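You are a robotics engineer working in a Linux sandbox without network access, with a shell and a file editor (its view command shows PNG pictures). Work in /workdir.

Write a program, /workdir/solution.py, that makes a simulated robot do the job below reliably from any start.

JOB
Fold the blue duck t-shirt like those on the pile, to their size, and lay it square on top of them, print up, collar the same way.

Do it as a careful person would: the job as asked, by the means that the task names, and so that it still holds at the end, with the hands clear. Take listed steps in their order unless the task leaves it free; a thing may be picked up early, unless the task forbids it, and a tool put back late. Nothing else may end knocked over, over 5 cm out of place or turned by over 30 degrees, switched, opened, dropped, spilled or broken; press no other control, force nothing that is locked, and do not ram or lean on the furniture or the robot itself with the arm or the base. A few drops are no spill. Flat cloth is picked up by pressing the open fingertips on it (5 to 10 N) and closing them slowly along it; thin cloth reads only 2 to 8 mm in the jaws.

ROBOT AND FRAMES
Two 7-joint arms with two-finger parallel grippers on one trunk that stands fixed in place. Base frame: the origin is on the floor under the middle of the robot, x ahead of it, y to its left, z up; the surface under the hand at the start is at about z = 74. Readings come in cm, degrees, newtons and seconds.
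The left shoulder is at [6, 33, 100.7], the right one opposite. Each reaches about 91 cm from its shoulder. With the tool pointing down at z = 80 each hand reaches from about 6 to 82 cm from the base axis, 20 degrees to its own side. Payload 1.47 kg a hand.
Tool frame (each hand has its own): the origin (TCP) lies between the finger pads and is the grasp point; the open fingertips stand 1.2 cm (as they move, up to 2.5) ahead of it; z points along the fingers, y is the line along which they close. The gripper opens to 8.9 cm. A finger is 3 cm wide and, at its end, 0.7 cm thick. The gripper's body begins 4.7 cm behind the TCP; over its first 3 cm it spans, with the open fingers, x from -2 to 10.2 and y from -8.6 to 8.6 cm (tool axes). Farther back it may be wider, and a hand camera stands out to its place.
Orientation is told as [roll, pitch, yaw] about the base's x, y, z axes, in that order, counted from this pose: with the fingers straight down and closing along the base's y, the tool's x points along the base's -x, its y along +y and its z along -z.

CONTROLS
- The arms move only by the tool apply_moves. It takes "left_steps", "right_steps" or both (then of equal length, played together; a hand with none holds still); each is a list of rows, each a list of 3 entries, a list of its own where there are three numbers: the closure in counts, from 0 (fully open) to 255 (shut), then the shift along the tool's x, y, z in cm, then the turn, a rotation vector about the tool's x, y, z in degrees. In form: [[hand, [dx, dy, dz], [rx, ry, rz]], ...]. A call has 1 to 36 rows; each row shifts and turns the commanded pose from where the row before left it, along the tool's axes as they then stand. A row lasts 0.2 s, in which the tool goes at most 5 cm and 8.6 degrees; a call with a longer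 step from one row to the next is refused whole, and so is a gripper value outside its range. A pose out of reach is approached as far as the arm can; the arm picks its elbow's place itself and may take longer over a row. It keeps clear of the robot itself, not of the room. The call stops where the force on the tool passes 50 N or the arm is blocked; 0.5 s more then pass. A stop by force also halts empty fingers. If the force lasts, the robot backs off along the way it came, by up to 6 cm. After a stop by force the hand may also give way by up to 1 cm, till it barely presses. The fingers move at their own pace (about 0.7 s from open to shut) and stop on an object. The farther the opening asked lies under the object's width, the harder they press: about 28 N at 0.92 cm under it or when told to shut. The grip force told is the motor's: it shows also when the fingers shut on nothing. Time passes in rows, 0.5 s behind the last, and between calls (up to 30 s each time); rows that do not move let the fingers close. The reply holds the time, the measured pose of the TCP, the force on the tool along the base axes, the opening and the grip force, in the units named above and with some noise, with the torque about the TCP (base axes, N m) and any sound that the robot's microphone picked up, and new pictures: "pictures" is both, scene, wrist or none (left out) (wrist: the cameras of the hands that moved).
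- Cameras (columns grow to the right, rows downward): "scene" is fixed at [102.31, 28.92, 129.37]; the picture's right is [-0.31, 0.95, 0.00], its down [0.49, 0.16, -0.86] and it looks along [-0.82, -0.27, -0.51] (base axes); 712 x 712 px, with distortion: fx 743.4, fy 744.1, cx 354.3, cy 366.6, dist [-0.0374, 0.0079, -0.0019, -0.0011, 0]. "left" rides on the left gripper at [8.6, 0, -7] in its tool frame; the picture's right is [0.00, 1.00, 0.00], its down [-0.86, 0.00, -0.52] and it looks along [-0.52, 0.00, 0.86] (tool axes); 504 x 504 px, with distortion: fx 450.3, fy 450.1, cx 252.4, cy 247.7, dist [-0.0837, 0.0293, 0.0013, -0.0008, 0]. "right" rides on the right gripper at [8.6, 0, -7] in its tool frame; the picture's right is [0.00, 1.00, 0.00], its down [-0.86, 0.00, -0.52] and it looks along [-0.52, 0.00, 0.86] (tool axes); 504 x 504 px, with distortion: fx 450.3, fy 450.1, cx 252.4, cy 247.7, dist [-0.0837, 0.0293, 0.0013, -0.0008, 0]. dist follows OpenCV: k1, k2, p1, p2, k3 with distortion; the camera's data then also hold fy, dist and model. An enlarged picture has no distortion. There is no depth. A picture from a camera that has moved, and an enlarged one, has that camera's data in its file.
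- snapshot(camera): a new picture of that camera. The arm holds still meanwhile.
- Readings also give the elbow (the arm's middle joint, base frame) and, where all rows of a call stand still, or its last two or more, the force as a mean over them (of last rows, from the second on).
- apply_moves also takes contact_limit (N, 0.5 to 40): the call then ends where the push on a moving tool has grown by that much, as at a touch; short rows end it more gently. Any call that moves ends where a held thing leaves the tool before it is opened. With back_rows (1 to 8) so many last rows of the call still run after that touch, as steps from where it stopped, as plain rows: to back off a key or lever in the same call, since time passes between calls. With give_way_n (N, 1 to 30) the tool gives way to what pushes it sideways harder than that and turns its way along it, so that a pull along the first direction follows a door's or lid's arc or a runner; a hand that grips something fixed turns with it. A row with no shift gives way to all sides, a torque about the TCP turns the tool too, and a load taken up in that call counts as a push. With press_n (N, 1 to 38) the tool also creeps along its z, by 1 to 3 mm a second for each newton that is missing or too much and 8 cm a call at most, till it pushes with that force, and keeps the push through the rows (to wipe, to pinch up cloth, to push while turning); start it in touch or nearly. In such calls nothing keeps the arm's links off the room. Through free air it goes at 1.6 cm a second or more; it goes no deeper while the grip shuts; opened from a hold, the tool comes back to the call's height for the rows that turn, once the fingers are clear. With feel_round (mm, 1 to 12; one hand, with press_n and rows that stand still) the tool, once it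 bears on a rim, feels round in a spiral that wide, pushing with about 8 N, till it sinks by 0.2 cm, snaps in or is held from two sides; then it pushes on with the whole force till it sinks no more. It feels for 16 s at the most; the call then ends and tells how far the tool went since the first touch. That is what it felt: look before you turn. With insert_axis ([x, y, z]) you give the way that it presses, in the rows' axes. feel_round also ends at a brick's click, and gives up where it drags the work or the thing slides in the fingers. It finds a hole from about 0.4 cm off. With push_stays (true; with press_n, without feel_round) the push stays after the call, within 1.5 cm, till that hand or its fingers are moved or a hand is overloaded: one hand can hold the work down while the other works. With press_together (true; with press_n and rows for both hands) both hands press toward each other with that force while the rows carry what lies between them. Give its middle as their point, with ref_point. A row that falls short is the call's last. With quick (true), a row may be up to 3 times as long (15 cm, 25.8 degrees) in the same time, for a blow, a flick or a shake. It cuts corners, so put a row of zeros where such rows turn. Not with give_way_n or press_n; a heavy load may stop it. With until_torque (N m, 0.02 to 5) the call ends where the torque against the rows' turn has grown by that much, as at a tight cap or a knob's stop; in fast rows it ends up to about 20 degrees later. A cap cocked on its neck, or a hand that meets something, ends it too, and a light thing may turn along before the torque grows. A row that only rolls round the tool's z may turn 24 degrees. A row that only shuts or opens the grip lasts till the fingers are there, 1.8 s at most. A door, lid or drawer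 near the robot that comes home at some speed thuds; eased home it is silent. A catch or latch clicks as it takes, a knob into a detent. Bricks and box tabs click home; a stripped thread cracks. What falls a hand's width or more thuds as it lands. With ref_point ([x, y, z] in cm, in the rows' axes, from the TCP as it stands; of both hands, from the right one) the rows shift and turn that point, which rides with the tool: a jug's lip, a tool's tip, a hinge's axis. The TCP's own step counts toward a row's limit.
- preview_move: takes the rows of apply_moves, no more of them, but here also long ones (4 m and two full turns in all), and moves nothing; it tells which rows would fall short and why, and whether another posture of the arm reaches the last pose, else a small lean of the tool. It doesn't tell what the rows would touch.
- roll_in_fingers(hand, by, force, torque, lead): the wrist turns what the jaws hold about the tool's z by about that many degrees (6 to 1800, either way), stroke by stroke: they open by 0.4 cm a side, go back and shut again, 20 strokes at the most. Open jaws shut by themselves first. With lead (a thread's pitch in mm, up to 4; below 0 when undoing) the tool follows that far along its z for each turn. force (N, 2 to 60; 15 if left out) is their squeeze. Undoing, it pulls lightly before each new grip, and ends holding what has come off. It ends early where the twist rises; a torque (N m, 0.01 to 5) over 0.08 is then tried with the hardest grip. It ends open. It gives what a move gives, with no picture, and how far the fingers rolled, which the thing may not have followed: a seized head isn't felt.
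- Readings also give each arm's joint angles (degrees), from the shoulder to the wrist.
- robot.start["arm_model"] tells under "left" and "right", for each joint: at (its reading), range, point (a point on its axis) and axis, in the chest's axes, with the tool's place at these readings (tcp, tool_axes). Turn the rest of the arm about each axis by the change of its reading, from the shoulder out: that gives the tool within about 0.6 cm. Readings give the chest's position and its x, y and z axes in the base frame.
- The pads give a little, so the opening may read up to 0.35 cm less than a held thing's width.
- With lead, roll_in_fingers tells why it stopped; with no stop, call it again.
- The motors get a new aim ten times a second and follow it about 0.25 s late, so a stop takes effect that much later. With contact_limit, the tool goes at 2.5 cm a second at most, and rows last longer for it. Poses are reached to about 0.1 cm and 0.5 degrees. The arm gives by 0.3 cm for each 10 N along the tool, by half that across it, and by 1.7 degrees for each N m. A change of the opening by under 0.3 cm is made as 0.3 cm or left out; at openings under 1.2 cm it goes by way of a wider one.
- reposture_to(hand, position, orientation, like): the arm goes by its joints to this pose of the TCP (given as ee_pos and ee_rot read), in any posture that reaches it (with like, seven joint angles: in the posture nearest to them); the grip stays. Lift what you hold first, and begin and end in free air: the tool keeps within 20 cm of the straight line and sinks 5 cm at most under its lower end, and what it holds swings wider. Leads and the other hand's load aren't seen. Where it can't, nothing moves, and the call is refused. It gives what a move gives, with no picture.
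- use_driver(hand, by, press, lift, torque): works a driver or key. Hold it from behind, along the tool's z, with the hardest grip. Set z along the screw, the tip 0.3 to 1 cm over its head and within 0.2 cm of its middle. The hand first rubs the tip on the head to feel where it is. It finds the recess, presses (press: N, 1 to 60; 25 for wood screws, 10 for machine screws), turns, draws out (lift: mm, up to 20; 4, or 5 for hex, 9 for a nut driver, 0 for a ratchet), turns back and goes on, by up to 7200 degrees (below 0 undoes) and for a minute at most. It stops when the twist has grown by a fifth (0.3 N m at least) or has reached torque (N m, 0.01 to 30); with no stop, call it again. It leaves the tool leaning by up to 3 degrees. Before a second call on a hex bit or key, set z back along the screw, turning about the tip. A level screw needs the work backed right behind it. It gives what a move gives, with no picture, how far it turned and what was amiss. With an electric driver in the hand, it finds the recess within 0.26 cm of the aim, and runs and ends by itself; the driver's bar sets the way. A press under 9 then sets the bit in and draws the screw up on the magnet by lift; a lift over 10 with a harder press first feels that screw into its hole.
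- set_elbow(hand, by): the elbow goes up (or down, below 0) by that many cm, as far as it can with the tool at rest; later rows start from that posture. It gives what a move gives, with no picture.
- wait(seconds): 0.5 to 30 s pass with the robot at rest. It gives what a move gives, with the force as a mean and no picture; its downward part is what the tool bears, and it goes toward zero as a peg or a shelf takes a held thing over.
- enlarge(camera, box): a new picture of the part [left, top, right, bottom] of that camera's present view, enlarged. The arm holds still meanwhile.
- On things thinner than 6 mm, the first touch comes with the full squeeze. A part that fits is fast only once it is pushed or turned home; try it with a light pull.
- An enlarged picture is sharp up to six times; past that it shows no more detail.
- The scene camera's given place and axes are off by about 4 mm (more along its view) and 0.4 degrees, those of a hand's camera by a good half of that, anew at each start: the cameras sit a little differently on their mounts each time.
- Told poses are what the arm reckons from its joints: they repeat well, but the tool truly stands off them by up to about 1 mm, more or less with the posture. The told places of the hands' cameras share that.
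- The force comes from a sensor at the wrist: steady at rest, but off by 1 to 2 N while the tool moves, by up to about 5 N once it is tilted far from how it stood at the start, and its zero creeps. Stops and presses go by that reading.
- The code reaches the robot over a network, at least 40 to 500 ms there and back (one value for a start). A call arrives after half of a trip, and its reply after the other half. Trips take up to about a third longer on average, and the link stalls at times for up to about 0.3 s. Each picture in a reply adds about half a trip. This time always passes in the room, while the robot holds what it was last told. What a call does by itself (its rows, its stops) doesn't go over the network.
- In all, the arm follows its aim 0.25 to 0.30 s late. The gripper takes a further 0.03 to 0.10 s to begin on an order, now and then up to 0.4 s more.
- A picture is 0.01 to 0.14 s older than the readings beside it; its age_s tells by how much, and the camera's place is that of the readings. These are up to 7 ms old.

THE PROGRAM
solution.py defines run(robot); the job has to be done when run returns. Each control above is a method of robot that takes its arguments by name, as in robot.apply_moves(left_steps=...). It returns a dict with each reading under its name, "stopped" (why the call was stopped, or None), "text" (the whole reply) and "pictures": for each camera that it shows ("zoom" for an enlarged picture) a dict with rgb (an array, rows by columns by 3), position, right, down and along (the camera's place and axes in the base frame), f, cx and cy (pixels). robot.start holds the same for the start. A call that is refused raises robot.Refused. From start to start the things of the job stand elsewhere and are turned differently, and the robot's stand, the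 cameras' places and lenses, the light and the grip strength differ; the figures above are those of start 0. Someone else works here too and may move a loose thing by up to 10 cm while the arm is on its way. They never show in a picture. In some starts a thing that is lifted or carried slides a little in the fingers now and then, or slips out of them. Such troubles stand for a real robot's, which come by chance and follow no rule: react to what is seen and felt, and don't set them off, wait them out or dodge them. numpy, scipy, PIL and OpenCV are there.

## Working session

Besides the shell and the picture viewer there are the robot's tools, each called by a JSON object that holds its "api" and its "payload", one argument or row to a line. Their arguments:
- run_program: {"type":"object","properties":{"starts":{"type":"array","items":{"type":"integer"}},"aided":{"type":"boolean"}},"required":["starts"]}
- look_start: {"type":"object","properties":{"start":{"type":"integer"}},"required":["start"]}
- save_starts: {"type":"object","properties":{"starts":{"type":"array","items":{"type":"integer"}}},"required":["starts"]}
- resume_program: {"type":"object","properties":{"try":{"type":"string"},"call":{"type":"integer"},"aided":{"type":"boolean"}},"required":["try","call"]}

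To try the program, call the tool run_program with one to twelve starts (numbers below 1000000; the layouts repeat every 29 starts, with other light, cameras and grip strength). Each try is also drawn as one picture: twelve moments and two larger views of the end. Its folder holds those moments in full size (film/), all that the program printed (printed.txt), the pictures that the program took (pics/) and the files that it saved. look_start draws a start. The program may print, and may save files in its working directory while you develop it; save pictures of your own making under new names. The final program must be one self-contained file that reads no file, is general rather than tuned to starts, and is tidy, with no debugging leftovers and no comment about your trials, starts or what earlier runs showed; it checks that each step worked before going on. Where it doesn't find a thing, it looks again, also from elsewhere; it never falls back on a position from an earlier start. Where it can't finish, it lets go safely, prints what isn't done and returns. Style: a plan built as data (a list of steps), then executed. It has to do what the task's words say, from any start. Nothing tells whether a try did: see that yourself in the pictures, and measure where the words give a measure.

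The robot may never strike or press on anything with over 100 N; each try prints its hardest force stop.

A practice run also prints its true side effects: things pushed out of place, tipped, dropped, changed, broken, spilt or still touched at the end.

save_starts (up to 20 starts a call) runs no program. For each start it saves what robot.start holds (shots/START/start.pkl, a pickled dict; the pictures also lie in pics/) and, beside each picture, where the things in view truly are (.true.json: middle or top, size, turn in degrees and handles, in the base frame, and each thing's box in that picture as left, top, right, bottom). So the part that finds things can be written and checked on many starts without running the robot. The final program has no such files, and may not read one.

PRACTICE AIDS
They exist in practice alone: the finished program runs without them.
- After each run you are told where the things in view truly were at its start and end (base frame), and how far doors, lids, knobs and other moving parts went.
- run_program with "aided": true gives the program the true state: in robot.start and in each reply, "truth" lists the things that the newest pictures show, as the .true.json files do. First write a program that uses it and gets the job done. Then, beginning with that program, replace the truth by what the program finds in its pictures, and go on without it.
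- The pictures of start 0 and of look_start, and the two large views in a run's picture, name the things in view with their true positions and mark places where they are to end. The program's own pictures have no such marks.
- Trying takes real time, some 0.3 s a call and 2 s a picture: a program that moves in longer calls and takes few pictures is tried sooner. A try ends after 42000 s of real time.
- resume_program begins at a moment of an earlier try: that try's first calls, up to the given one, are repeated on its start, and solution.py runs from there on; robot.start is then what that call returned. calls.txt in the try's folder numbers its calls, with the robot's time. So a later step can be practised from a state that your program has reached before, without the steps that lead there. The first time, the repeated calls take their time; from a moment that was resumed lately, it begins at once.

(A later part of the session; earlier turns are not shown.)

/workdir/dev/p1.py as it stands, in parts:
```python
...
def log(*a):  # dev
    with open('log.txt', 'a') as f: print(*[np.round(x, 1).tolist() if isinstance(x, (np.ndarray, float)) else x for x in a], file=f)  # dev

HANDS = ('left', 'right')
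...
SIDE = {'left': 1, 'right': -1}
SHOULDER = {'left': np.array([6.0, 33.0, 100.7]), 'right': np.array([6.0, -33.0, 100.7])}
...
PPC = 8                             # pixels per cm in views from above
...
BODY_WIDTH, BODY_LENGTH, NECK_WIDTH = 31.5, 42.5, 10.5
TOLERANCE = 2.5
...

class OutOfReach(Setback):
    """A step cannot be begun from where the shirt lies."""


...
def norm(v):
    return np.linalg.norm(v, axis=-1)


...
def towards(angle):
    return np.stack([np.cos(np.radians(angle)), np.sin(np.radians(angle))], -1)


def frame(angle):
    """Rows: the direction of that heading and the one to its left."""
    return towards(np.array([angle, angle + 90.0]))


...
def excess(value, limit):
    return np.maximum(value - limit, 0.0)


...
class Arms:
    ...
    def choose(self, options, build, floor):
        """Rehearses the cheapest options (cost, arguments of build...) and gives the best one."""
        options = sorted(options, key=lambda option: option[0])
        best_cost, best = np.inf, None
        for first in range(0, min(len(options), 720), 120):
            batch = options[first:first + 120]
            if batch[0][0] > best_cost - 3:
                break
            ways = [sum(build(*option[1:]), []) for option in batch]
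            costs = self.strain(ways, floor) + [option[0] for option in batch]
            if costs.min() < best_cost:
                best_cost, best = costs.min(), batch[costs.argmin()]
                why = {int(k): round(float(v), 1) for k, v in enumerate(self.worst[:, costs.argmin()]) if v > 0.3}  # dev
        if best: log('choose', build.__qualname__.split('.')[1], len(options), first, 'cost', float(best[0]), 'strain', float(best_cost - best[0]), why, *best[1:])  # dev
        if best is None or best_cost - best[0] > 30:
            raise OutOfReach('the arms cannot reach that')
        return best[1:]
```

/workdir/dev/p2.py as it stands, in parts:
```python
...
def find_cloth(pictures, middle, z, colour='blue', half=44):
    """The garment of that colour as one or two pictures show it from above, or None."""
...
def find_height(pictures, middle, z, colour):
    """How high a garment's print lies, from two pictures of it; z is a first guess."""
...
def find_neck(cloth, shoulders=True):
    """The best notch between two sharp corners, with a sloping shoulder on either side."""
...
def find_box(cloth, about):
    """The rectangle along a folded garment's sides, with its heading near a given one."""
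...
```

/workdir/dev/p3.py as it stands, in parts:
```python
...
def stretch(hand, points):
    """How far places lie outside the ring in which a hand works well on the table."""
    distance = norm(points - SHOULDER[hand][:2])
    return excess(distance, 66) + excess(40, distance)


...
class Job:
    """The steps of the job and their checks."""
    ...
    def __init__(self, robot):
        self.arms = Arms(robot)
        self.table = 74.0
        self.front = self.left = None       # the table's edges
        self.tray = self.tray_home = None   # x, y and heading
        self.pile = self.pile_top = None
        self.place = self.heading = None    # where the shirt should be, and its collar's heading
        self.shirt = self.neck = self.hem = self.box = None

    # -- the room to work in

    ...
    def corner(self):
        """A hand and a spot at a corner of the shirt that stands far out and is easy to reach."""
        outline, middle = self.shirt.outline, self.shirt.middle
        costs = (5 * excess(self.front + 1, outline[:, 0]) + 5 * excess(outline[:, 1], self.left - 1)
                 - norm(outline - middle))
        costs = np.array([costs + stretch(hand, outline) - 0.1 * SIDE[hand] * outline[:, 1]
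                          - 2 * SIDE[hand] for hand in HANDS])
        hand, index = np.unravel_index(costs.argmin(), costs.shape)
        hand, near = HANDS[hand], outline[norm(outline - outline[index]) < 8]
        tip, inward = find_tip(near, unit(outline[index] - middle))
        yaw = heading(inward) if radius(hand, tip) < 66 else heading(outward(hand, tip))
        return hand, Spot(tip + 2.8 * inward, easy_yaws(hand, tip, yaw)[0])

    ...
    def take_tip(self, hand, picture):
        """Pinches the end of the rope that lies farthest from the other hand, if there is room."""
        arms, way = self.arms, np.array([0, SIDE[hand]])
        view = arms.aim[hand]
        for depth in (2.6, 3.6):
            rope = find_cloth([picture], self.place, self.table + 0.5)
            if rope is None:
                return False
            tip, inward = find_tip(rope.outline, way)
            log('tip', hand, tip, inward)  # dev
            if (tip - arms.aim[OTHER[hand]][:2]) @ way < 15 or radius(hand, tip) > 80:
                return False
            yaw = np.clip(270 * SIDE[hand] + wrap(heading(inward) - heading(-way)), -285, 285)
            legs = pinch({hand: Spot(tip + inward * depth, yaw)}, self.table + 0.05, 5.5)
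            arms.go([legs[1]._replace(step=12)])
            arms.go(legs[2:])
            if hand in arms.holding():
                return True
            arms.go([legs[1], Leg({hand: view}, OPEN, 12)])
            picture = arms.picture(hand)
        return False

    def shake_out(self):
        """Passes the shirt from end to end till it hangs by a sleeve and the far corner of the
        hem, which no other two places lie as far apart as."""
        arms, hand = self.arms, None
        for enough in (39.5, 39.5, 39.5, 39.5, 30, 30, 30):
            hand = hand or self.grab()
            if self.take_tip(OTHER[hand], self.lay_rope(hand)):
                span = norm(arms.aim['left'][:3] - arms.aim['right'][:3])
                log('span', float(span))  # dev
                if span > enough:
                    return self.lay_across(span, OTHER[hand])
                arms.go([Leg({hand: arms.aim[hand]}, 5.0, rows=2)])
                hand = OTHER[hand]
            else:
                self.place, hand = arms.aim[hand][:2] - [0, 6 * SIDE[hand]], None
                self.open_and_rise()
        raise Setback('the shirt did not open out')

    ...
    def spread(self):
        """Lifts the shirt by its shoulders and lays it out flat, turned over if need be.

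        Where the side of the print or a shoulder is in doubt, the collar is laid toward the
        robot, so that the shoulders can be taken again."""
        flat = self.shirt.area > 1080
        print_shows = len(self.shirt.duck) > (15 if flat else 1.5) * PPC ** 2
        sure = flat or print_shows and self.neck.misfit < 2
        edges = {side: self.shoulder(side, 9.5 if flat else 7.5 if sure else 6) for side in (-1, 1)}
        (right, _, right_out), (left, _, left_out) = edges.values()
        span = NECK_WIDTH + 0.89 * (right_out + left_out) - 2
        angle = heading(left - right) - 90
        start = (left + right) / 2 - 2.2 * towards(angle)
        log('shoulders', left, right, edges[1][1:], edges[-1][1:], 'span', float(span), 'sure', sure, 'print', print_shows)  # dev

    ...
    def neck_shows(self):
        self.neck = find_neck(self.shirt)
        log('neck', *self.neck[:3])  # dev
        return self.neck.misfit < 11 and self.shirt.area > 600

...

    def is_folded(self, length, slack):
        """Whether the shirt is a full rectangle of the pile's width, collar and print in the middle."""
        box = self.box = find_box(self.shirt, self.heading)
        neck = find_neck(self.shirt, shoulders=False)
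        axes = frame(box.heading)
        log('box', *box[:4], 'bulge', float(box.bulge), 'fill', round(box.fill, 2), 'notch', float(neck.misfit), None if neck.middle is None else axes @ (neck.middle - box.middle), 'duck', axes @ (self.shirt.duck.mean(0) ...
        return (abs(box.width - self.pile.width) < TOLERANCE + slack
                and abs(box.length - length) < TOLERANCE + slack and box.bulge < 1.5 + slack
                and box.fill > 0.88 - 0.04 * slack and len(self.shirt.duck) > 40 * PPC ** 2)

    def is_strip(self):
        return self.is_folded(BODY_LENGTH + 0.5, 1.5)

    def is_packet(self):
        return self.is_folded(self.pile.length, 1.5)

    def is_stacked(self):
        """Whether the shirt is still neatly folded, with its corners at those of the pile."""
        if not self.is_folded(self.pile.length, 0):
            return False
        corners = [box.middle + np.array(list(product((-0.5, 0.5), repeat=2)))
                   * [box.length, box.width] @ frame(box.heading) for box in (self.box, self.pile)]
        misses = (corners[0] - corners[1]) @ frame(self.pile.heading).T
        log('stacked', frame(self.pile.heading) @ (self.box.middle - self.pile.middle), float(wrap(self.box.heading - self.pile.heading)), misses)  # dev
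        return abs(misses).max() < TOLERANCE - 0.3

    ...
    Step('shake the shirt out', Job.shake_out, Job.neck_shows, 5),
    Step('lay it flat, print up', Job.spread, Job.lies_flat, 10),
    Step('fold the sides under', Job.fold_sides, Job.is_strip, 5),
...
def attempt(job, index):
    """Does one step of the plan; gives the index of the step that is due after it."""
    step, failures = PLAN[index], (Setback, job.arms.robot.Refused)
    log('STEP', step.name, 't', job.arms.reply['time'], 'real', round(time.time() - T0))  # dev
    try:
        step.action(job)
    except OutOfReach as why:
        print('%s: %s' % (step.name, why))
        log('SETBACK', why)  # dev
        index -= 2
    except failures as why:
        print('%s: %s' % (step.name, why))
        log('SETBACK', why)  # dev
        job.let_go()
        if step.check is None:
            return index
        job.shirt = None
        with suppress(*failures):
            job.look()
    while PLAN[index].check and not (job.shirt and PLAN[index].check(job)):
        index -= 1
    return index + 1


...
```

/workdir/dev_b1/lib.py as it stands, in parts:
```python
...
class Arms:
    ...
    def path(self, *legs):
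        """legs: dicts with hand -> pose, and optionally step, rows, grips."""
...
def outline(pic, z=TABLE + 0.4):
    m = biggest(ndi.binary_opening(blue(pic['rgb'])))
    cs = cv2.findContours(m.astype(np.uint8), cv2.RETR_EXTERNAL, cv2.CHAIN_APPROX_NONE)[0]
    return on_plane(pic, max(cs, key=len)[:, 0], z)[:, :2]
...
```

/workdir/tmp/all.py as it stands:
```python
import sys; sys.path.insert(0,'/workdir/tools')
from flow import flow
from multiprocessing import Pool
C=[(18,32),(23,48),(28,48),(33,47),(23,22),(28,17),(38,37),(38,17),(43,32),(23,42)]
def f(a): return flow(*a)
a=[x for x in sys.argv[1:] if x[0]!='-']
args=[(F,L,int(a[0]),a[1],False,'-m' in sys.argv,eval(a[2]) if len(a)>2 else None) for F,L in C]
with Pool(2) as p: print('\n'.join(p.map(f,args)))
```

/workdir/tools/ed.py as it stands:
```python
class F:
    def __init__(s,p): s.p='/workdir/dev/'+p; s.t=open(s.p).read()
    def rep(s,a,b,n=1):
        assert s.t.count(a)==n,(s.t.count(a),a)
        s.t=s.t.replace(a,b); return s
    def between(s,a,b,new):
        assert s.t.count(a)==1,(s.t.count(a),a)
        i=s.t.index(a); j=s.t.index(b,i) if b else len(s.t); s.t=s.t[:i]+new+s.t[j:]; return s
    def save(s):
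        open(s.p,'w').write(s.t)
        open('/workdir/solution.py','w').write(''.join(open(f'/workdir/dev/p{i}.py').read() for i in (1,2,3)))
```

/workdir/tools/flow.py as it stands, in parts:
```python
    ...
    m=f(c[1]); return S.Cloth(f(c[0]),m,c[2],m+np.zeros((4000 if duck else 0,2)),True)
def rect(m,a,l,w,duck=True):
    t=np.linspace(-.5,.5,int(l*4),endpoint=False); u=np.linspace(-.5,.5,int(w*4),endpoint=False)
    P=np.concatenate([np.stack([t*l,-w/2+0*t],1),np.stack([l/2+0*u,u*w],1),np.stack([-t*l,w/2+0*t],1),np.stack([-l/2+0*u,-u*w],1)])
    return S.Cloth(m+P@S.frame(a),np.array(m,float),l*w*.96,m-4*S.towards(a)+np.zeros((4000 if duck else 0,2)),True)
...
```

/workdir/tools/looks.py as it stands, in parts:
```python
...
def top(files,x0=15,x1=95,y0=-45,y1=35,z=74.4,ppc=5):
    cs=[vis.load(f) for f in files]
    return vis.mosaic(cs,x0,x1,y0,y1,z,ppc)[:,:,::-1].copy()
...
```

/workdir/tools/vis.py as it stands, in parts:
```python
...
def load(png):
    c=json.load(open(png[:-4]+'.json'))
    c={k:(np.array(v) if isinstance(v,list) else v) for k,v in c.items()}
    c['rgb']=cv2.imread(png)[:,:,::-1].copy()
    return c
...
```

```bash
cd /workdir; sed -i 's/^C=.*/C=[(18,32),(23,48),(33,47),(28,17),(38,17),(43,32)]/' tmp/all.py; G='fast joint|choose stack.*strain [0-4]|close [34]|choose fold_half|knuckle low 75'; python tmp/all.py 1 up -m | grep -v -E "$G|grab" | cut -c1-130; python tmp/all.py 1 down -m | grep -v -E "$G|grab" | cut -c1-130;  for r in '(6,2)' '(6,6)' '(3,2)' '(2,2)'; do echo "#### $r"; python tmp/all.py 1 sure "$r" | grep -v -E "$G|choose (spread|fold).*strain [0-4]\." | cut -c1-130; done
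```

```text
== F=18 L=32 v1 up mirror=True steps=9 done=True sim=258 cpu=3
  choose spread 576 120 cost 3.9 strain 0.7 {14: 0.5} 1 -12.5 180 [42.0, 17.5] (0, 0)
  choose spread 576 120 cost 8.2 strain 0.0 {} -1 76.6 180 [62.0, -6.5] (0, 0)
  choose fold_sides 216 120 cost 7.1 strain 0.0 {} 1 left 32 [44.0, 11.5]
  choose stack 28 0 cost 0.0 strain 6.1 {8: 6.1} -270 0 3
     lay it on the p: WARN right joint 7 at 173 row 7
== F=23 L=48 v1 up mirror=True steps=9 done=True sim=258 cpu=3
  choose spread 576 120 cost 3.5 strain 0.6 {14: 0.6} 1 2.5 180 [43.0, 25.5] (0, 0)
  choose spread 576 120 cost 9.4 strain 0.0 {} -1 1.6 180 [63.0, 5.5] (0, 0)
  choose fold_sides 72 0 cost 14.5 strain 1.1 {1: 1.1} -1 right -25 [55.0, 3.5]
  choose stack 28 0 cost 0.0 strain 5.4 {8: 5.4} -270 0 3
     lay it on the p: WARN right joint 7 at 171 row 7
== F=33 L=47 v1 up mirror=True steps=9 done=True sim=258 cpu=3
  choose spread 576 120 cost 3.8 strain 0.5 {14: 0.5} 1 2.5 180 [45.0, 28.5] (0, 0)
  choose spread 576 120 cost 14.9 strain 0.5 {14: 0.5} -1 -13.4 180 [65.0, -3.5] (0, 0)
  choose fold_sides 72 0 cost 12.4 strain 0.0 {} -1 right -32 [56.0, 2.5]
== F=28 L=17 v1 up mirror=True steps=9 done=True sim=260 cpu=3
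  choose spread 576 120 cost 5.0 strain 2.0 {10: 1.3, 14: 0.5} 1 2.5 180 [40.0, 6.5] (1, 0)
  choose spread 576 120 cost 9.3 strain 2.5 {8: 1.0, 14: 1.2} -1 91.6 180 [72.0, 6.5] (0, 0)
  choose fold_sides 144 120 cost 6.0 strain 0.7 {4: 0.3, 11: 0.4} 1 left 85 [57.0, -4.5]
== F=38 L=17 v1 up mirror=True steps=9 done=True sim=261 cpu=3
  choose spread 576 120 cost 8.9 strain 1.3 {3: 0.6, 10: 0.4} 1 2.5 180 [46.0, 6.5] (1, 0)
  choose spread 576 120 cost 14.6 strain 1.2 {14: 1.2} -1 91.6 180 [78.0, -1.5] (0, 0)
  choose fold_sides 144 120 cost 6.7 strain 1.4 {10: 0.8, 11: 0.5} 1 left 85 [55.0, -7.5]
== F=43 L=32 v1 up mirror=True steps=9 done=True sim=262 cpu=3
  choose spread 576 120 cost 6.9 strain 0.5 {3: 0.5} 1 -12.5 180 [55.0, 21.5] (0, 0)
  choose spread 576 240 cost 22.7 strain 0.2 {} -1 91.6 180 [75.0, 13.5] (0, 0)
     lay it flat, pr: WARN right knuckle low 74.4 row 16
  choose fold_sides 72 0 cost 7.8 strain 0.0 {} -1 left 85 [57.0, 2.5]
== F=18 L=32 v1 down mirror=True steps=8 done=True sim=235 cpu=2
  choose spread 576 120 cost 3.9 strain 0.7 {14: 0.5} 1 -12.5 180 [42.0, 17.5] (0, 0)
  choose fold_sides 144 120 cost 2.0 strain 0.0 {} -1 left 85 [59.0, -0.5]
== F=23 L=48 v1 down mirror=True steps=8 done=True sim=235 cpu=2
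  choose spread 576 120 cost 3.5 strain 0.6 {14: 0.6} 1 2.5 180 [43.0, 25.5] (0, 0)
  choose fold_sides 144 120 cost 6.9 strain 0.6 {4: 0.6} 1 left 85 [58.0, 0.5]
== F=33 L=47 v1 down mirror=True steps=8 done=True sim=236 cpu=2
  choose spread 576 120 cost 3.8 strain 0.5 {14: 0.5} 1 2.5 180 [45.0, 28.5] (0, 0)
  choose fold_sides 144 120 cost 4.8 strain 1.4 {4: 0.7, 10: 0.7} 1 left 85 [56.0, 2.5]
== F=28 L=17 v1 down mirror=True steps=8 done=True sim=237 cpu=2
  choose spread 576 120 cost 5.0 strain 2.0 {10: 1.3, 14: 0.5} 1 2.5 180 [40.0, 6.5] (1, 0)
  choose fold_sides 144 120 cost 5.5 strain 0.0 {} -1 left 80 [54.0, -7.5]
== F=38 L=17 v1 down mirror=True steps=8 done=True sim=238 cpu=2
  choose spread 576 120 cost 8.9 strain 1.3 {3: 0.6, 10: 0.4} 1 2.5 180 [46.0, 6.5] (1, 0)
  choose fold_sides 72 0 cost 7.5 strain 0.1 {} -1 left 85 [55.0, -7.5]
== F=43 L=32 v1 down mirror=True steps=8 done=True sim=237 cpu=2
  choose spread 576 120 cost 6.9 strain 0.5 {3: 0.5} 1 -12.5 180 [55.0, 21.5] (0, 0)
  choose fold_sides 144 120 cost 2.7 strain 1.3 {4: 0.7, 10: 0.6} 1 left 85 [57.0, 2.5]
#### (6,2)
== F=18 L=32 v1 sure mirror=False steps=13 done=True sim=408 cpu=5
  grab right [40.0, -53.0] -180.0
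  SETBACK (made up)
  grab right [30.5, -90.5] -314.7
  grab right [58.5, -27.3] -200.7
== F=23 L=48 v1 sure mirror=False steps=13 done=True sim=407 cpu=5
  grab right [45.0, -37.0] -180.0
     lay it on the p: WARN right joint 7 at 168 row 7
  SETBACK (made up)
  grab right [35.5, -74.5] -314.7
  grab left [54.4, 0.2] 65.1
     lay it on the p: WARN right joint 7 at 168 row 7
== F=33 L=47 v1 sure mirror=False steps=13 done=True sim=408 cpu=5
  grab right [55.0, -38.0] -180.0
  SETBACK (made up)
  grab right [45.5, -75.5] -314.7
  grab left [61.4, -0.8] 65.1
== F=28 L=17 v1 sure mirror=False steps=13 done=True sim=410 cpu=5
  grab right [50.0, -60.0] -180.0
  SETBACK (made up)
  grab right [40.1, -93.1] -241.2
  grab right [60.5, -28.8] -200.7
== F=38 L=17 v1 sure mirror=False steps=13 done=True sim=412 cpu=5
  grab right [57.0, -60.0] -180.0
  SETBACK (made up)
  grab right [50.1, -93.1] -234.2
  grab right [49.6, -34.7] -114.9
== F=43 L=32 v1 sure mirror=False steps=13 done=True sim=412 cpu=5
  grab right [59.0, -53.0] -180.0
  SETBACK (made up)
  grab right [55.1, -78.1] -221.3
  grab right [49.6, -33.2] -114.9
#### (6,6)
== F=18 L=32 v1 sure mirror=False steps=9 done=True sim=252 cpu=3
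  grab right [40.0, -53.0] -180.0
  SETBACK (made up)
== F=23 L=48 v1 sure mirror=False steps=9 done=True sim=252 cpu=3
  grab right [45.0, -37.0] -180.0
     lay it on the p: WARN right joint 7 at 168 row 7
  SETBACK (made up)
== F=33 L=47 v1 sure mirror=False steps=9 done=True sim=252 cpu=3
  grab right [55.0, -38.0] -180.0
  SETBACK (made up)
== F=28 L=17 v1 sure mirror=False steps=9 done=True sim=253 cpu=3
  grab right [50.0, -60.0] -180.0
  SETBACK (made up)
== F=38 L=17 v1 sure mirror=False steps=9 done=True sim=255 cpu=3
  grab right [57.0, -60.0] -180.0
  SETBACK (made up)
== F=43 L=32 v1 sure mirror=False steps=9 done=True sim=255 cpu=3
  grab right [59.0, -53.0] -180.0
  SETBACK (made up)
#### (3,2)
== F=18 L=32 v1 sure mirror=False steps=10 done=True sim=285 cpu=3
  grab right [40.0, -53.0] -180.0
  SETBACK (made up)
  grab right [47.6, -27.7] -256.6
== F=23 L=48 v1 sure mirror=False steps=10 done=True sim=285 cpu=3
  grab right [45.0, -37.0] -180.0
  SETBACK (made up)
  grab left [47.8, 29.5] 109.1
     lay it on the p: WARN right joint 7 at 168 row 7
== F=33 L=47 v1 sure mirror=False steps=10 done=True sim=286 cpu=3
  grab right [55.0, -38.0] -180.0
  SETBACK (made up)
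  grab left [50.9, 25.2] 110.4
== F=28 L=17 v1 sure mirror=False steps=10 done=True sim=286 cpu=3
  grab right [50.0, -60.0] -180.0
  SETBACK (made up)
  grab right [52.2, -35.8] -271.6
== F=38 L=17 v1 sure mirror=False steps=10 done=True sim=288 cpu=3
  grab right [57.0, -60.0] -180.0
  SETBACK (made up)
  grab right [63.6, -34.7] -256.6
== F=43 L=32 v1 sure mirror=False steps=10 done=True sim=288 cpu=3
  grab right [59.0, -53.0] -180.0
  SETBACK (made up)
  grab right [68.6, -31.7] -256.6
#### (2,2)
== F=18 L=32 v1 sure mirror=False steps=9 done=True sim=262 cpu=3
  grab right [40.0, -53.0] -180.0
  SETBACK (made up)
  grab left [35.7, -23.3] 46.2
== F=23 L=48 v1 sure mirror=False steps=9 done=True sim=262 cpu=3
  grab right [45.0, -37.0] -180.0
  SETBACK (made up)
  grab left [35.7, -16.8] 46.2
     lay it on the p: WARN right joint 7 at 168 row 7
== F=33 L=47 v1 sure mirror=False steps=9 done=True sim=262 cpu=3
  grab right [55.0, -38.0] -180.0
  SETBACK (made up)
  grab left [35.7, -17.8] 51.1
== F=28 L=17 v1 sure mirror=False steps=9 done=True sim=262 cpu=3
  grab right [50.0, -60.0] -180.0
  SETBACK (made up)
  grab left [35.7, -25.3] 114.7
== F=38 L=17 v1 sure mirror=False steps=9 done=True sim=264 cpu=3
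  grab right [57.0, -60.0] -180.0
  SETBACK (made up)
  grab left [39.7, 11.6] 110.5
== F=43 L=32 v1 sure mirror=False steps=9 done=True sim=264 cpu=3
  grab right [59.0, -53.0] -180.0
  SETBACK (made up)
  grab left [44.7, 13.6] 110.6
```

```bash
cd /workdir; cat > tmp/ed3.py <<'EOF'
import sys; sys.path.insert(0,'/workdir/tools')
from ed import F
f=F('p1.py')
f.rep('''class OutOfReach(Setback):
    """A step cannot be begun from where the shirt lies."""''','''class DeadEnd(Setback):
    """A step cannot get any further from how the shirt lies."""''')
f.rep("raise OutOfReach(","raise DeadEnd(").save()
f=F('p3.py')
f.rep("except OutOfReach as why","except DeadEnd as why")
f.rep('''        self.shirt = self.neck = self.hem = self.box = None
''','''        self.shirt = self.neck = self.hem = self.box = None
        self.spreads = 0                    # since the shirt was last shaken out
''')
f.rep("        arms, hand = self.arms, None\n","        arms, hand, self.spreads = self.arms, None, 0\n")
f.rep('''        flat = self.shirt.area > 1080
''','''        self.spreads += 1
        if self.spreads > 4:
            raise DeadEnd('laying it out again does not help')
        flat = self.shirt.area > 1080
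''')
f.rep("self.neck.misfit < 11 and self.shirt.area > 600","self.neck.misfit < 11 and self.shirt.area > 740")
f.rep("Job.lies_flat, 10)","Job.lies_flat, 12)")
f.rep('''        costs = np.array([costs + stretch(hand, outline) - 0.1 * SIDE[hand] * outline[:, 1]
                          - 2 * SIDE[hand] for hand in HANDS])
''','''        costs = np.array([costs + excess(abs(norm(outline - SHOULDER[hand][:2]) - 49), 17)
                          - SIDE[hand] * (0.25 * outline[:, 1] + 5) for hand in HANDS])
''')
f.between("    def is_folded(self","    def is_stacked",'''    def is_folded(self, length, slack):
        """Whether the shirt is a full rectangle of the pile's width, with the print on top."""
        box = self.box = find_box(self.shirt, self.heading)
        neck = find_neck(self.shirt, shoulders=False)  # dev
        axes = frame(box.heading)  # dev
        log('box', *box[:4], 'bulge', float(box.bulge), 'fill', round(box.fill, 2), 'notch', float(neck.misfit), None if neck.middle is None else axes @ (neck.middle - box.middle), 'duck', axes @ (self.shirt.duck.mean(0) - box.middle) if len(self.shirt.duck) else None)  # dev
        return (abs(box.width - self.pile.width) < TOLERANCE + slack
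                and abs(box.length - length) < TOLERANCE + slack and box.bulge < 1.5 + slack
                and box.fill > 0.88 - 0.04 * slack and len(self.shirt.duck) > 50 * PPC ** 2)

    def collar_in_middle(self):
        neck = find_neck(self.shirt, shoulders=False)
        place = self.box.middle + towards(self.box.heading) * self.box.length / 2
        return neck.misfit < 6 and norm(neck.middle - place) < TOLERANCE

    def is_strip(self):
        return self.is_folded(BODY_LENGTH + 0.5, 1.0)

    def is_packet(self):
        return self.is_folded(self.pile.length, 1.0) and self.collar_in_middle()

''')
f.rep("        if not self.is_folded(self.pile.length, 0):\n","        if not (self.is_folded(self.pile.length, 0) and self.collar_in_middle()):\n")
f.save()
EOF
python tmp/ed3.py; cat > tmp/k2.py <<'EOF'
import sys,re,glob; sys.path[:0]=['/workdir/tools','/workdir']
import looks,vis,numpy as np,solution as S
S.log=lambda *a: print(*[np.round(x,1).tolist() if isinstance(x,(np.ndarray,float)) else x for x in a])
K={0:(148,54,-73.6),2:(138,63.8,-84),11:(150,54.1,-83.5),20:(129,43.8,-63.2)}
for s,(n,x,y) in K.items():
    L=lambda n:vis.load(f'/workdir/runs/018_start{s}/pics/{n:03d}_right.png')
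    j=S.Job.__new__(S.Job); P=[L(8),L(10)]; near=np.array([x,y])
    z=S.find_height(P,near,78,'green'); top=S.find_cloth(P,near,z,'green'); j.pile=S.find_box(top,0); j.pile_top=z+.45
    j.shirt=S.find_cloth([L(n)],near,j.pile_top+1.2); j.heading=0
    print('s',s,round(z,2),'duck',len(j.shirt.duck)/64,'pile',np.round(j.pile[1:],2)); print(j.is_stacked())
EOF
python tmp/k2.py; sed -i 's/^def rect(m,a,l,w,duck=True):/S.Job.collar_in_middle=lambda s:True\ndef rect(m,a,l,w,duck=True):/' tools/flow.py; python tmp/all.py 1 sure "(2,2)" | grep -E '==|grab|WARN'
```

```text
== F=18 L=32 v1 sure mirror=False steps=22 done=False sim=807 cpu=4
  grab right [40.0, -53.0] -180.0
  grab left [35.7, 13.6] 110.8
  grab left [35.7, 13.6] 110.8
  grab left [35.7, 13.6] 110.8
  grab left [35.7, 13.6] 110.8
  grab left [35.7, 13.6] 110.8
  grab left [35.7, 13.6] 110.8
  grab left [35.7, 13.6] 110.8
  grab left [35.7, 13.6] 110.8
  grab left [35.7, 13.6] 110.8
  grab left [35.7, 13.6] 110.8
  grab left [35.7, 13.6] 110.8
  grab left [35.7, 13.6] 110.8
  grab left [35.7, 13.6] 110.8
  grab left [35.7, 13.6] 110.8
  grab left [35.7, 13.6] 110.8
  grab left [35.7, 13.6] 110.8
  grab left [35.7, 13.6] 110.8
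  grab left [35.7, 13.6] 110.8
  grab left [35.7, 13.6] 110.8
== F=23 L=48 v1 sure mirror=False steps=22 done=False sim=811 cpu=4
  grab right [45.0, -37.0] -180.0
     shake the shirt: WARN fast joint 47 row 4
  grab left [35.7, 20.1] 110.6
  grab left [35.7, 20.1] 110.6
  grab left [35.7, 20.1] 110.6
  grab left [35.7, 20.1] 110.6
  grab left [35.7, 20.1] 110.6
  grab left [35.7, 20.1] 110.6
  grab left [35.7, 20.1] 110.6
  grab left [35.7, 20.1] 110.6
  grab left [35.7, 20.1] 110.6
  grab left [35.7, 20.1] 110.6
  grab left [35.7, 20.1] 110.6
  grab left [35.7, 20.1] 110.6
  grab left [35.7, 20.1] 110.6
  grab left [35.7, 20.1] 110.6
  grab left [35.7, 20.1] 110.6
  grab left [35.7, 20.1] 110.6
  grab left [35.7, 20.1] 110.6
  grab left [35.7, 20.1] 110.6
  grab left [35.7, 20.1] 110.6
== F=33 L=47 v1 sure mirror=False steps=22 done=False sim=811 cpu=4
  grab right [55.0, -38.0] -180.0
  grab left [35.7, 19.1] 110.6
  grab left [35.7, 19.1] 110.6
  grab left [35.7, 19.1] 110.6
  grab left [35.7, 19.1] 110.6
  grab left [35.7, 19.1] 110.6
  grab left [35.7, 19.1] 110.6
  grab left [35.7, 19.1] 110.6
  grab left [35.7, 19.1] 110.6
  grab left [35.7, 19.1] 110.6
  grab left [35.7, 19.1] 110.6
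  grab left [35.7, 19.1] 110.6
  grab left [35.7, 19.1] 110.6
  grab left [35.7, 19.1] 110.6
  grab left [35.7, 19.1] 110.6
  grab left [35.7, 19.1] 110.6
  grab left [35.7, 19.1] 110.6
  grab left [35.7, 19.1] 110.6
  grab left [35.7, 19.1] 110.6
  grab left [35.7, 19.1] 110.6
== F=28 L=17 v1 sure mirror=False steps=22 done=False sim=807 cpu=4
  grab right [50.0, -60.0] -180.0
     shake the shirt: WARN fast joint 46 row 3
     shake the shirt: WARN fast joint 45 row 4
  grab left [35.7, 11.6] 110.8
  grab left [35.7, 11.6] 110.8
  grab left [35.7, 11.6] 110.8
  grab left [35.7, 11.6] 110.8
  grab left [35.7, 11.6] 110.8
  grab left [35.7, 11.6] 110.8
  grab left [35.7, 11.6] 110.8
  grab left [35.7, 11.6] 110.8
  grab left [35.7, 11.6] 110.8
  grab left [35.7, 11.6] 110.8
  grab left [35.7, 11.6] 110.8
  grab left [35.7, 11.6] 110.8
  grab left [35.7, 11.6] 110.8
  grab left [35.7, 11.6] 110.8
  grab left [35.7, 11.6] 110.8
  grab left [35.7, 11.6] 110.8
  grab left [35.7, 11.6] 110.8
  grab left [35.7, 11.6] 110.8
  grab left [35.7, 11.6] 110.8
== F=38 L=17 v1 sure mirror=False steps=22 done=False sim=807 cpu=4
  grab right [57.0, -60.0] -180.0
  grab left [39.7, 11.6] 110.6
  grab left [39.7, 11.6] 110.6
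  grab left [39.7, 11.6] 110.6
  grab left [39.7, 11.6] 110.6
  grab left [39.7, 11.6] 110.6
  grab left [39.7, 11.6] 110.6
  grab left [39.7, 11.6] 110.6
  grab left [39.7, 11.6] 110.6
  grab left [39.7, 11.6] 110.6
  grab left [39.7, 11.6] 110.6
  grab left [39.7, 11.6] 110.6
  grab left [39.7, 11.6] 110.6
  grab left [39.7, 11.6] 110.6
  grab left [39.7, 11.6] 110.6
  grab left [39.7, 11.6] 110.6
  grab left [39.7, 11.6] 110.6
  grab left [39.7, 11.6] 110.6
  grab left [39.7, 11.6] 110.6
  grab left [39.7, 11.6] 110.6
== F=43 L=32 v1 sure mirror=False steps=22 done=False sim=808 cpu=4
  grab right [59.0, -53.0] -180.0
  grab left [44.7, 13.6] 110.6
  grab left [44.7, 13.6] 110.6
  grab left [44.7, 13.6] 110.6
  grab left [44.7, 13.6] 110.6
  grab left [44.7, 13.6] 110.6
  grab left [44.7, 13.6] 110.6
  grab left [44.7, 13.6] 110.6
  grab left [44.7, 13.6] 110.6
  grab left [44.7, 13.6] 110.6
  grab left [44.7, 13.6] 110.6
  grab left [44.7, 13.6] 110.6
  grab left [44.7, 13.6] 110.6
  grab left [44.7, 13.6] 110.6
  grab left [44.7, 13.6] 110.6
  grab left [44.7, 13.6] 110.6
  grab left [44.7, 13.6] 110.6
  grab left [44.7, 13.6] 110.6
  grab left [44.7, 13.6] 110.6
  grab left [44.7, 13.6] 110.6Traceback (most recent call last):
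  File "/workdir/tmp/k2.py", line 7, in <module>
    j=S.Job.__new__(S.Job); P=[L(8),L(10)]; near=np.array([x,y])
                               ~^^^
  File "/workdir/tmp/k2.py", line 6, in <lambda>
    L=lambda n:vis.load(f'/workdir/runs/018_start{s}/pics/{n:03d}_right.png')
               ~~~~~~~~^^^^^^^^^^^^^^^^^^^^^^^^^^^^^^^^^^^^^^^^^^^^^^^^^^^^^^
  File "/workdir/tools/vis.py", line 3, in load
    c=json.load(open(png[:-4]+'.json'))
                ~~~~^^^^^^^^^^^^^^^^^^
FileNotFoundError: [Errno 2] No such file or directory: '/workdir/runs/018_start0/pics/008_right.json'
```

```bash
cd /workdir; cat > tmp/ed3.py <<'EOF'
import sys; sys.path.insert(0,'/workdir/tools')
from ed import F
f=F('p3.py')
f.rep("self.neck.misfit < 11 and self.shirt.area > 740","self.shirt.area > 600 and self.neck.misfit < (11 if self.shirt.area > 740 else 6)")
f.save()
EOF
python tmp/ed3.py; ls runs/018_start0/pics | grep png | head -12 | tr '\n' ' '; sed -i 's/P=\[L(8),L(10)\]/P=[L(10),L(12)]/' tmp/k2.py; python tmp/k2.py;  python tmp/all.py 1 sure "(2,2)" | grep -E '==|grab|WARN' | uniq
```

```text
000_left.png 000_right.png 000_scene.png 004_left.png 005_right.png 007_right.png 010_right.png 012_right.png 017_left.png 018_right.png 031_right.png 043_right.png s 0 77.67 duck 68.59375 pile [ 1.71 21.23 17.48  0.2   0.96]
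box [53.6, -73.1] -1.1 21.7 17.3 bulge 0.9 fill 0.9 notch 1.5 [10.7, 0.4] duck [-4.8, -0.8]
stacked [-0.4, 0.6] -2.8 [[-1.0, 1.2], [-0.2, 1.0], [-0.6, 0.1], [0.3, -0.1]]
True
s 2 77.72 duck 51.078125 pile [ 2.03 21.37 17.54  0.21  0.96]
box [64.6, -83.9] 4.0 22.4 15.8 bulge 0.7 fill 0.9 notch 8.8 [10.9, 1.3] duck [-3.9, -1.2]
False
s 11 77.78 duck 68.875 pile [ 1.55 21.21 17.39  0.2   0.96]
box [54.6, -83.9] -1.1 22.1 17.0 bulge 0.5 fill 1.0 notch 0.5 [11.1, -1.6] duck [-3.3, -0.3]
stacked [0.6, -0.5] -2.6 [[-0.2, 0.3], [0.5, -0.1], [0.6, -0.8], [1.4, -1.2]]
True
== F=18 L=32 v1 sure mirror=False steps=9 done=True sim=261 cpu=3
  grab right [40.0, -53.0] -180.0
  grab left [35.7, 13.6] 110.8
     fold it in half: WARN arms close 3.1 row 4 wrist/fore
     fold it in half: WARN arms close 3.7 row 12 wrist/fore
== F=23 L=48 v1 sure mirror=False steps=9 done=True sim=261 cpu=3
  grab right [45.0, -37.0] -180.0
     shake the shirt: WARN fast joint 47 row 4
  grab left [35.7, 20.1] 110.6
     lay it on the p: WARN right joint 7 at 168 row 7
== F=33 L=47 v1 sure mirror=False steps=9 done=True sim=262 cpu=3
  grab right [55.0, -38.0] -180.0
  grab left [35.7, 19.1] 110.6
     lay it flat, pr: WARN right knuckle low 75.3 row 15
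== F=28 L=17 v1 sure mirror=False steps=9 done=True sim=262 cpu=3
  grab right [50.0, -60.0] -180.0
     shake the shirt: WARN fast joint 46 row 3
     shake the shirt: WARN fast joint 45 row 4
  grab left [35.7, 11.6] 110.8
     fold it in half: WARN arms close 4.0 row 4 wrist/fore
== F=38 L=17 v1 sure mirror=False steps=9 done=True sim=264 cpu=3
  grab right [57.0, -60.0] -180.0
  grab left [39.7, 11.6] 110.6
== F=43 L=32 v1 sure mirror=False steps=9 done=True sim=264 cpu=3
  grab right [59.0, -53.0] -180.0
  grab left [44.7, 13.6] 110.6
     fold it in half: WARN arms close 3.9 row 4 wrist/foreTraceback (most recent call last):
  File "/workdir/tmp/k2.py", line 7, in <module>
    j=S.Job.__new__(S.Job); P=[L(10),L(12)]; near=np.array([x,y])
                                     ~^^^^
  File "/workdir/tmp/k2.py", line 6, in <lambda>
    L=lambda n:vis.load(f'/workdir/runs/018_start{s}/pics/{n:03d}_right.png')
               ~~~~~~~~^^^^^^^^^^^^^^^^^^^^^^^^^^^^^^^^^^^^^^^^^^^^^^^^^^^^^^
  File "/workdir/tools/vis.py", line 3, in load
    c=json.load(open(png[:-4]+'.json'))
                ~~~~^^^^^^^^^^^^^^^^^^
FileNotFoundError: [Errno 2] No such file or directory: '/workdir/runs/018_start20/pics/012_right.json'
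```

```bash
cd /workdir; cat > tmp/ed3.py <<'EOF'
import sys; sys.path.insert(0,'/workdir/tools')
from ed import F
f=F('p3.py')
f.rep("@ way < 15 or radius","@ way < 13 or radius")
f.rep("len(self.shirt.duck) > 50 * PPC ** 2)","len(self.shirt.duck) > 53 * PPC ** 2)")
f.save()
EOF
python tmp/ed3.py; python tools/flow.py 33 32 0 up | cut -c1-140; python -m pyflakes solution.py 2>&1 | head; mkdir -p dev_b2; cp dev/p[123].py dev_b2/
```

```text
== F=33 L=32 v0 up mirror=False steps=9 done=True sim=248 cpu=4
  grab right [55.0, -53.0] -180.0
  choose spread 576 240 cost 10.0 strain 0.6 {14: 0.5} 1 -2.5 180 [45.0, -14.5] (0, 0)
  choose spread 576 120 cost 9.6 strain 0.8 {11: 0.8} -1 1.6 180 [73.0, 5.5] (0, 0)
     lay it flat, pr: WARN right knuckle low 75.3 row 16
  choose fold_sides 144 120 cost 2.1 strain 1.5 {4: 0.7, 10: 0.8} 1 left 85 [56.0, 2.5]
  choose fold_half 156 120 cost 3.1 strain 0.8 {14: 0.8} 85.0 [54.0, -0.5]
  choose stack 28 0 cost 0.0 strain 0.0 {} -270 0 3
python3.13: No module named pyflakes
```

{"api": "run_program", "payload": {
  "starts": [33,36,38,41,43,44,46,47,50,51,56,57]
}}

```text
start 33: the program ran to its end; ended at 292 s after 121 calls; force stops 0; side effects: none; picture: runs/019_start33/film.png
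truly, at the start (base frame, cm): blue duck t-shirt middle [54.8, -9.0, 77.5], its own corners (two of the hem, then the upper outer ends) [[57.7, -12.2, 74.6], [52.2, -10.2, 74.5], [45.8, -10.6, 74.5], [60.2, -6.1, 74.5]], the middle of its top edge [49.5, -6.5, 76.6], 20% lying open; washing tray middle [54.5, -10.0, 77.2], turned -100.0 degrees
truly, at the end (base frame, cm): blue duck t-shirt middle [58.9, -8.1, 74.6], its own corners (two of the hem, then the upper outer ends) [[34.4, -14.2, 74.5], [53.4, -33.6, 74.2], [80.7, -17.2, 74.7], [48.3, 12.2, 75.3]], the middle of its top edge [71.0, 5.4, 75.2], 89% lying open
Not done: shake the shirt out; lay it flat, print up; fold the sides under; fold it in half; lay it on the pile; slide the tray back

start 36: the program ran to its end; ended at 220 s after 103 calls; force stops 1, the hardest at 69 N; side effects: none; picture: runs/019_start36/film.png
truly, at the start (base frame, cm): blue duck t-shirt middle [47.8, 7.8, 77.5], its own corners (two of the hem, then the upper outer ends) [[51.4, 5.4, 74.6], [45.5, 5.9, 74.5], [39.5, 3.9, 74.5], [52.2, 12.0, 74.5]], the middle of its top edge [42.0, 8.8, 76.6], 20% lying open; washing tray middle [47.8, 6.7, 77.2], turned -85.0 degrees
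truly, at the end (base frame, cm): blue duck t-shirt middle [44.4, -4.7, 75.2], its own corners (two of the hem, then the upper outer ends) [[38.0, 17.2, 74.5], [55.3, -1.7, 74.2], [47.7, -29.0, 75.7], [40.6, 14.8, 74.1]], the middle of its top edge [47.3, -9.7, 74.2], 36% lying open
shake the shirt out: a move was stopped: stopped in row 9 (right hand): the force on the tool passed its limit at 69 N (the readings are from after the stop); the commanded pose is now the measured one
Not done: shake the shirt out; lay it flat, print up; fold the sides under; fold it in half; lay it on the pile; slide the tray back

start 38: the program ran to its end; ended at 290 s after 136 calls; force stops 0; side effects: none; picture: runs/019_start38/film.png
truly, at the start (base frame, cm): blue duck t-shirt middle [59.4, 4.2, 77.5], its own corners (two of the hem, then the upper outer ends) [[63.6, 3.1, 74.6], [57.9, 1.7, 74.5], [52.8, -2.2, 74.5], [62.3, 9.6, 74.5]], the middle of its top edge [53.6, 3.3, 76.6], 20% lying open; washing tray middle [59.7, 3.2, 77.2], turned -66.0 degrees
truly, at the end (base frame, cm): blue duck t-shirt middle [54.2, -78.4, 79.9], its own corners (two of the hem, then the upper outer ends) [[62.0, -76.4, 79.3], [64.0, -81.5, 79.1], [60.2, -74.9, 80.5], [59.2, -83.6, 81.5]], the middle of its top edge [64.1, -78.7, 79.2], 25% lying open

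start 41: the program ran to its end; ended at 322 s after 148 calls; force stops 0; side effects: none; picture: runs/019_start41/film.png
truly, at the start (base frame, cm): blue duck t-shirt middle [46.1, -2.9, 77.5], its own corners (two of the hem, then the upper outer ends) [[48.7, -6.4, 74.6], [43.3, -3.9, 74.5], [37.0, -3.8, 74.5], [51.7, -0.5, 74.5]], the middle of its top edge [41.0, 0.0, 76.6], 20% lying open; washing tray middle [45.7, -3.9, 77.2], turned -104.0 degrees
truly, at the end (base frame, cm): blue duck t-shirt middle [56.0, 4.3, 75.0], its own corners (two of the hem, then the upper outer ends) [[78.7, -3.4, 74.2], [57.2, -19.7, 75.2], [34.0, 4.6, 75.3], [60.5, 12.8, 77.5]], the middle of its top edge [49.0, 12.4, 76.1], 68% lying open
Not done: shake the shirt out; lay it flat, print up; fold the sides under; fold it in half; lay it on the pile; slide the tray back

start 43: the program ran to its end; ended at 263 s after 103 calls; force stops 1, the hardest at 50 N; side effects: none; picture: runs/019_start43/film.png
truly, at the start (base frame, cm): blue duck t-shirt middle [55.0, 7.1, 77.5], its own corners (two of the hem, then the upper outer ends) [[58.9, 5.2, 74.6], [53.0, 4.9, 74.5], [47.4, 2.0, 74.5], [58.8, 11.8, 74.5]], the middle of its top edge [49.1, 7.3, 76.6], 20% lying open; washing tray middle [55.2, 6.1, 77.2], turned -77.0 degrees
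truly, at the end (base frame, cm): blue duck t-shirt middle [43.1, -0.8, 74.8], its own corners (two of the hem, then the upper outer ends) [[63.4, 12.4, 75.1], [61.6, -17.4, 75.2], [35.0, -23.3, 75.1], [38.6, 21.9, 74.1]], the middle of its top edge [41.8, 0.2, 74.2], 70% lying open
shake the shirt out: a move was stopped: stopped in row 8 (right hand): the force on the tool passed its limit at 50 N (the readings are from after the stop); the commanded pose is now the measured one
Not done: shake the shirt out; lay it flat, print up; fold the sides under; fold it in half; lay it on the pile; slide the tray back

start 44: the program ran to its end; ended at 310 s after 126 calls; force stops 0; side effects: none; picture: runs/019_start44/film.png
truly, at the start (base frame, cm): blue duck t-shirt middle [61.3, -1.2, 77.5], its own corners (two of the hem, then the upper outer ends) [[64.9, -3.5, 74.6], [59.0, -3.1, 74.5], [53.0, -5.2, 74.5], [65.7, 3.0, 74.5]], the middle of its top edge [55.5, -0.3, 76.6], 20% lying open; washing tray middle [61.3, -2.2, 77.2], turned -84.0 degrees
truly, at the end (base frame, cm): blue duck t-shirt middle [59.7, 0.0, 74.6], its own corners (two of the hem, then the upper outer ends) [[84.3, 10.9, 74.2], [60.6, 18.9, 74.2], [42.8, 3.7, 74.1], [65.5, -8.3, 76.5]], the middle of its top edge [47.8, -16.7, 74.5], 85% lying open
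Not done: shake the shirt out; lay it flat, print up; fold the sides under; fold it in half; lay it on the pile; slide the tray back

start 46: the program ran to its end; ended at 306 s after 129 calls; force stops 0; side effects: none; picture: runs/019_start46/film.png
truly, at the start (base frame, cm): blue duck t-shirt middle [48.9, 12.8, 77.5], its own corners (two of the hem, then the upper outer ends) [[52.9, 11.4, 74.6], [47.1, 10.4, 74.5], [41.9, 6.8, 74.5], [52.1, 17.9, 74.5]], the middle of its top edge [43.0, 12.2, 76.6], 20% lying open; washing tray middle [49.1, 11.7, 77.2], turned -70.0 degrees
truly, at the end (base frame, cm): blue duck t-shirt middle [58.4, 8.6, 75.7], its own corners (two of the hem, then the upper outer ends) [[66.1, 14.0, 74.5], [65.8, 10.4, 74.4], [62.6, 15.6, 75.8], [64.8, 4.5, 76.9]], the middle of its top edge [68.8, 9.5, 74.3], 25% lying open
Not done: shake the shirt out; lay it flat, print up; fold the sides under; fold it in half; lay it on the pile; slide the tray back

start 47: the program ran to its end; ended at 263 s after 112 calls; force stops 1, the hardest at 50 N; side effects: none; picture: runs/019_start47/film.png
truly, at the start (base frame, cm): blue duck t-shirt middle [57.2, 12.4, 77.5], its own corners (two of the hem, then the upper outer ends) [[60.3, 9.4, 74.6], [54.6, 11.0, 74.5], [48.3, 10.0, 74.5], [62.3, 15.6, 74.5]], the middle of its top edge [51.7, 14.4, 76.6], 20% lying open; washing tray middle [57.0, 11.3, 77.2], turned -95.0 degrees
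truly, at the end (base frame, cm): blue duck t-shirt middle [46.7, -0.1, 74.3], its own corners (two of the hem, then the upper outer ends) [[68.3, 13.0, 74.2], [64.2, -18.4, 75.1], [37.0, -21.3, 70.9], [43.5, 24.4, 74.1]], the middle of its top edge [46.0, 0.8, 74.2], 69% lying open
shake the shirt out: a move was stopped: stopped in row 8 (right hand): the force on the tool passed its limit at 50 N (the readings are from after the stop); the commanded pose is now the measured one
Not done: shake the shirt out; lay it flat, print up; fold the sides under; fold it in half; lay it on the pile; slide the tray back

start 50: the program ran to its end; ended at 353 s after 136 calls; force stops 0; side effects: none; picture: runs/019_start50/film.png
truly, at the start (base frame, cm): blue duck t-shirt middle [52.8, 11.9, 77.5], its own corners (two of the hem, then the upper outer ends) [[56.5, 9.6, 74.6], [50.6, 9.9, 74.5], [44.6, 7.6, 74.5], [57.0, 16.2, 74.5]], the middle of its top edge [46.9, 12.6, 76.6], 20% lying open; washing tray middle [52.8, 10.8, 77.2], turned -82.0 degrees
truly, at the end (base frame, cm): blue duck t-shirt middle [53.3, -73.5, 80.2], its own corners (two of the hem, then the upper outer ends) [[61.2, -68.0, 79.0], [62.7, -73.8, 79.8], [57.7, -69.2, 80.6], [58.2, -78.7, 80.4]], the middle of its top edge [62.4, -74.2, 80.0], 23% lying open

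start 51: the program ran to its end; ended at 485 s after 208 calls; force stops 0; side effects: none; picture: runs/019_start51/film.png
truly, at the start (base frame, cm): blue duck t-shirt middle [41.4, -2.0, 77.5], its own corners (two of the hem, then the upper outer ends) [[44.6, -4.9, 74.6], [38.8, -3.6, 74.5], [32.6, -4.8, 74.5], [46.3, 1.5, 74.5]], the middle of its top edge [35.7, -0.3, 76.6], 20% lying open; washing tray middle [41.2, -3.1, 77.2], turned -92.0 degrees
truly, at the end (base frame, cm): blue duck t-shirt middle [44.9, -83.3, 80.0], its own corners (two of the hem, then the upper outer ends) [[53.0, -77.5, 78.7], [52.9, -86.2, 79.7], [51.5, -80.3, 79.5], [50.4, -86.3, 81.8]], the middle of its top edge [53.8, -82.9, 78.7], 24% lying open

start 56: the program ran to its end; ended at 280 s after 137 calls; force stops 0; side effects: none; picture: runs/019_start56/film.png
truly, at the start (base frame, cm): blue duck t-shirt middle [39.1, -4.1, 77.5], its own corners (two of the hem, then the upper outer ends) [[42.1, -7.2, 74.6], [36.5, -5.4, 74.5], [30.1, -6.2, 74.5], [44.3, -0.9, 74.5]], the middle of its top edge [33.6, -1.9, 76.6], 20% lying open; washing tray middle [38.8, -5.1, 77.2], turned -97.0 degrees
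truly, at the end (base frame, cm): blue duck t-shirt middle [39.3, -88.5, 79.9], its own corners (two of the hem, then the upper outer ends) [[47.8, -85.7, 78.6], [46.4, -91.8, 79.2], [45.1, -83.6, 81.1], [43.5, -93.7, 80.3]], the middle of its top edge [50.0, -87.9, 79.0], 25% lying open
lay it flat, print up: a move was out of reach

start 57: the program ran to its end; ended at 510 s after 207 calls; force stops 0; side effects: none; picture: runs/019_start57/film.png
truly, at the start (base frame, cm): blue duck t-shirt middle [47.5, 18.7, 77.5], its own corners (two of the hem, then the upper outer ends) [[51.5, 17.1, 74.6], [45.7, 16.3, 74.5], [40.2, 13.0, 74.5], [50.9, 23.7, 74.5]], the middle of its top edge [41.6, 18.4, 76.6], 20% lying open; washing tray middle [47.7, 17.6, 77.2], turned -72.0 degrees
truly, at the end (base frame, cm): blue duck t-shirt middle [43.4, -63.7, 79.9], its own corners (two of the hem, then the upper outer ends) [[53.5, -61.3, 78.3], [50.9, -66.9, 78.9], [49.6, -58.3, 80.8], [47.3, -69.5, 80.1]], the middle of its top edge [54.2, -63.8, 78.3], 25% lying open
```

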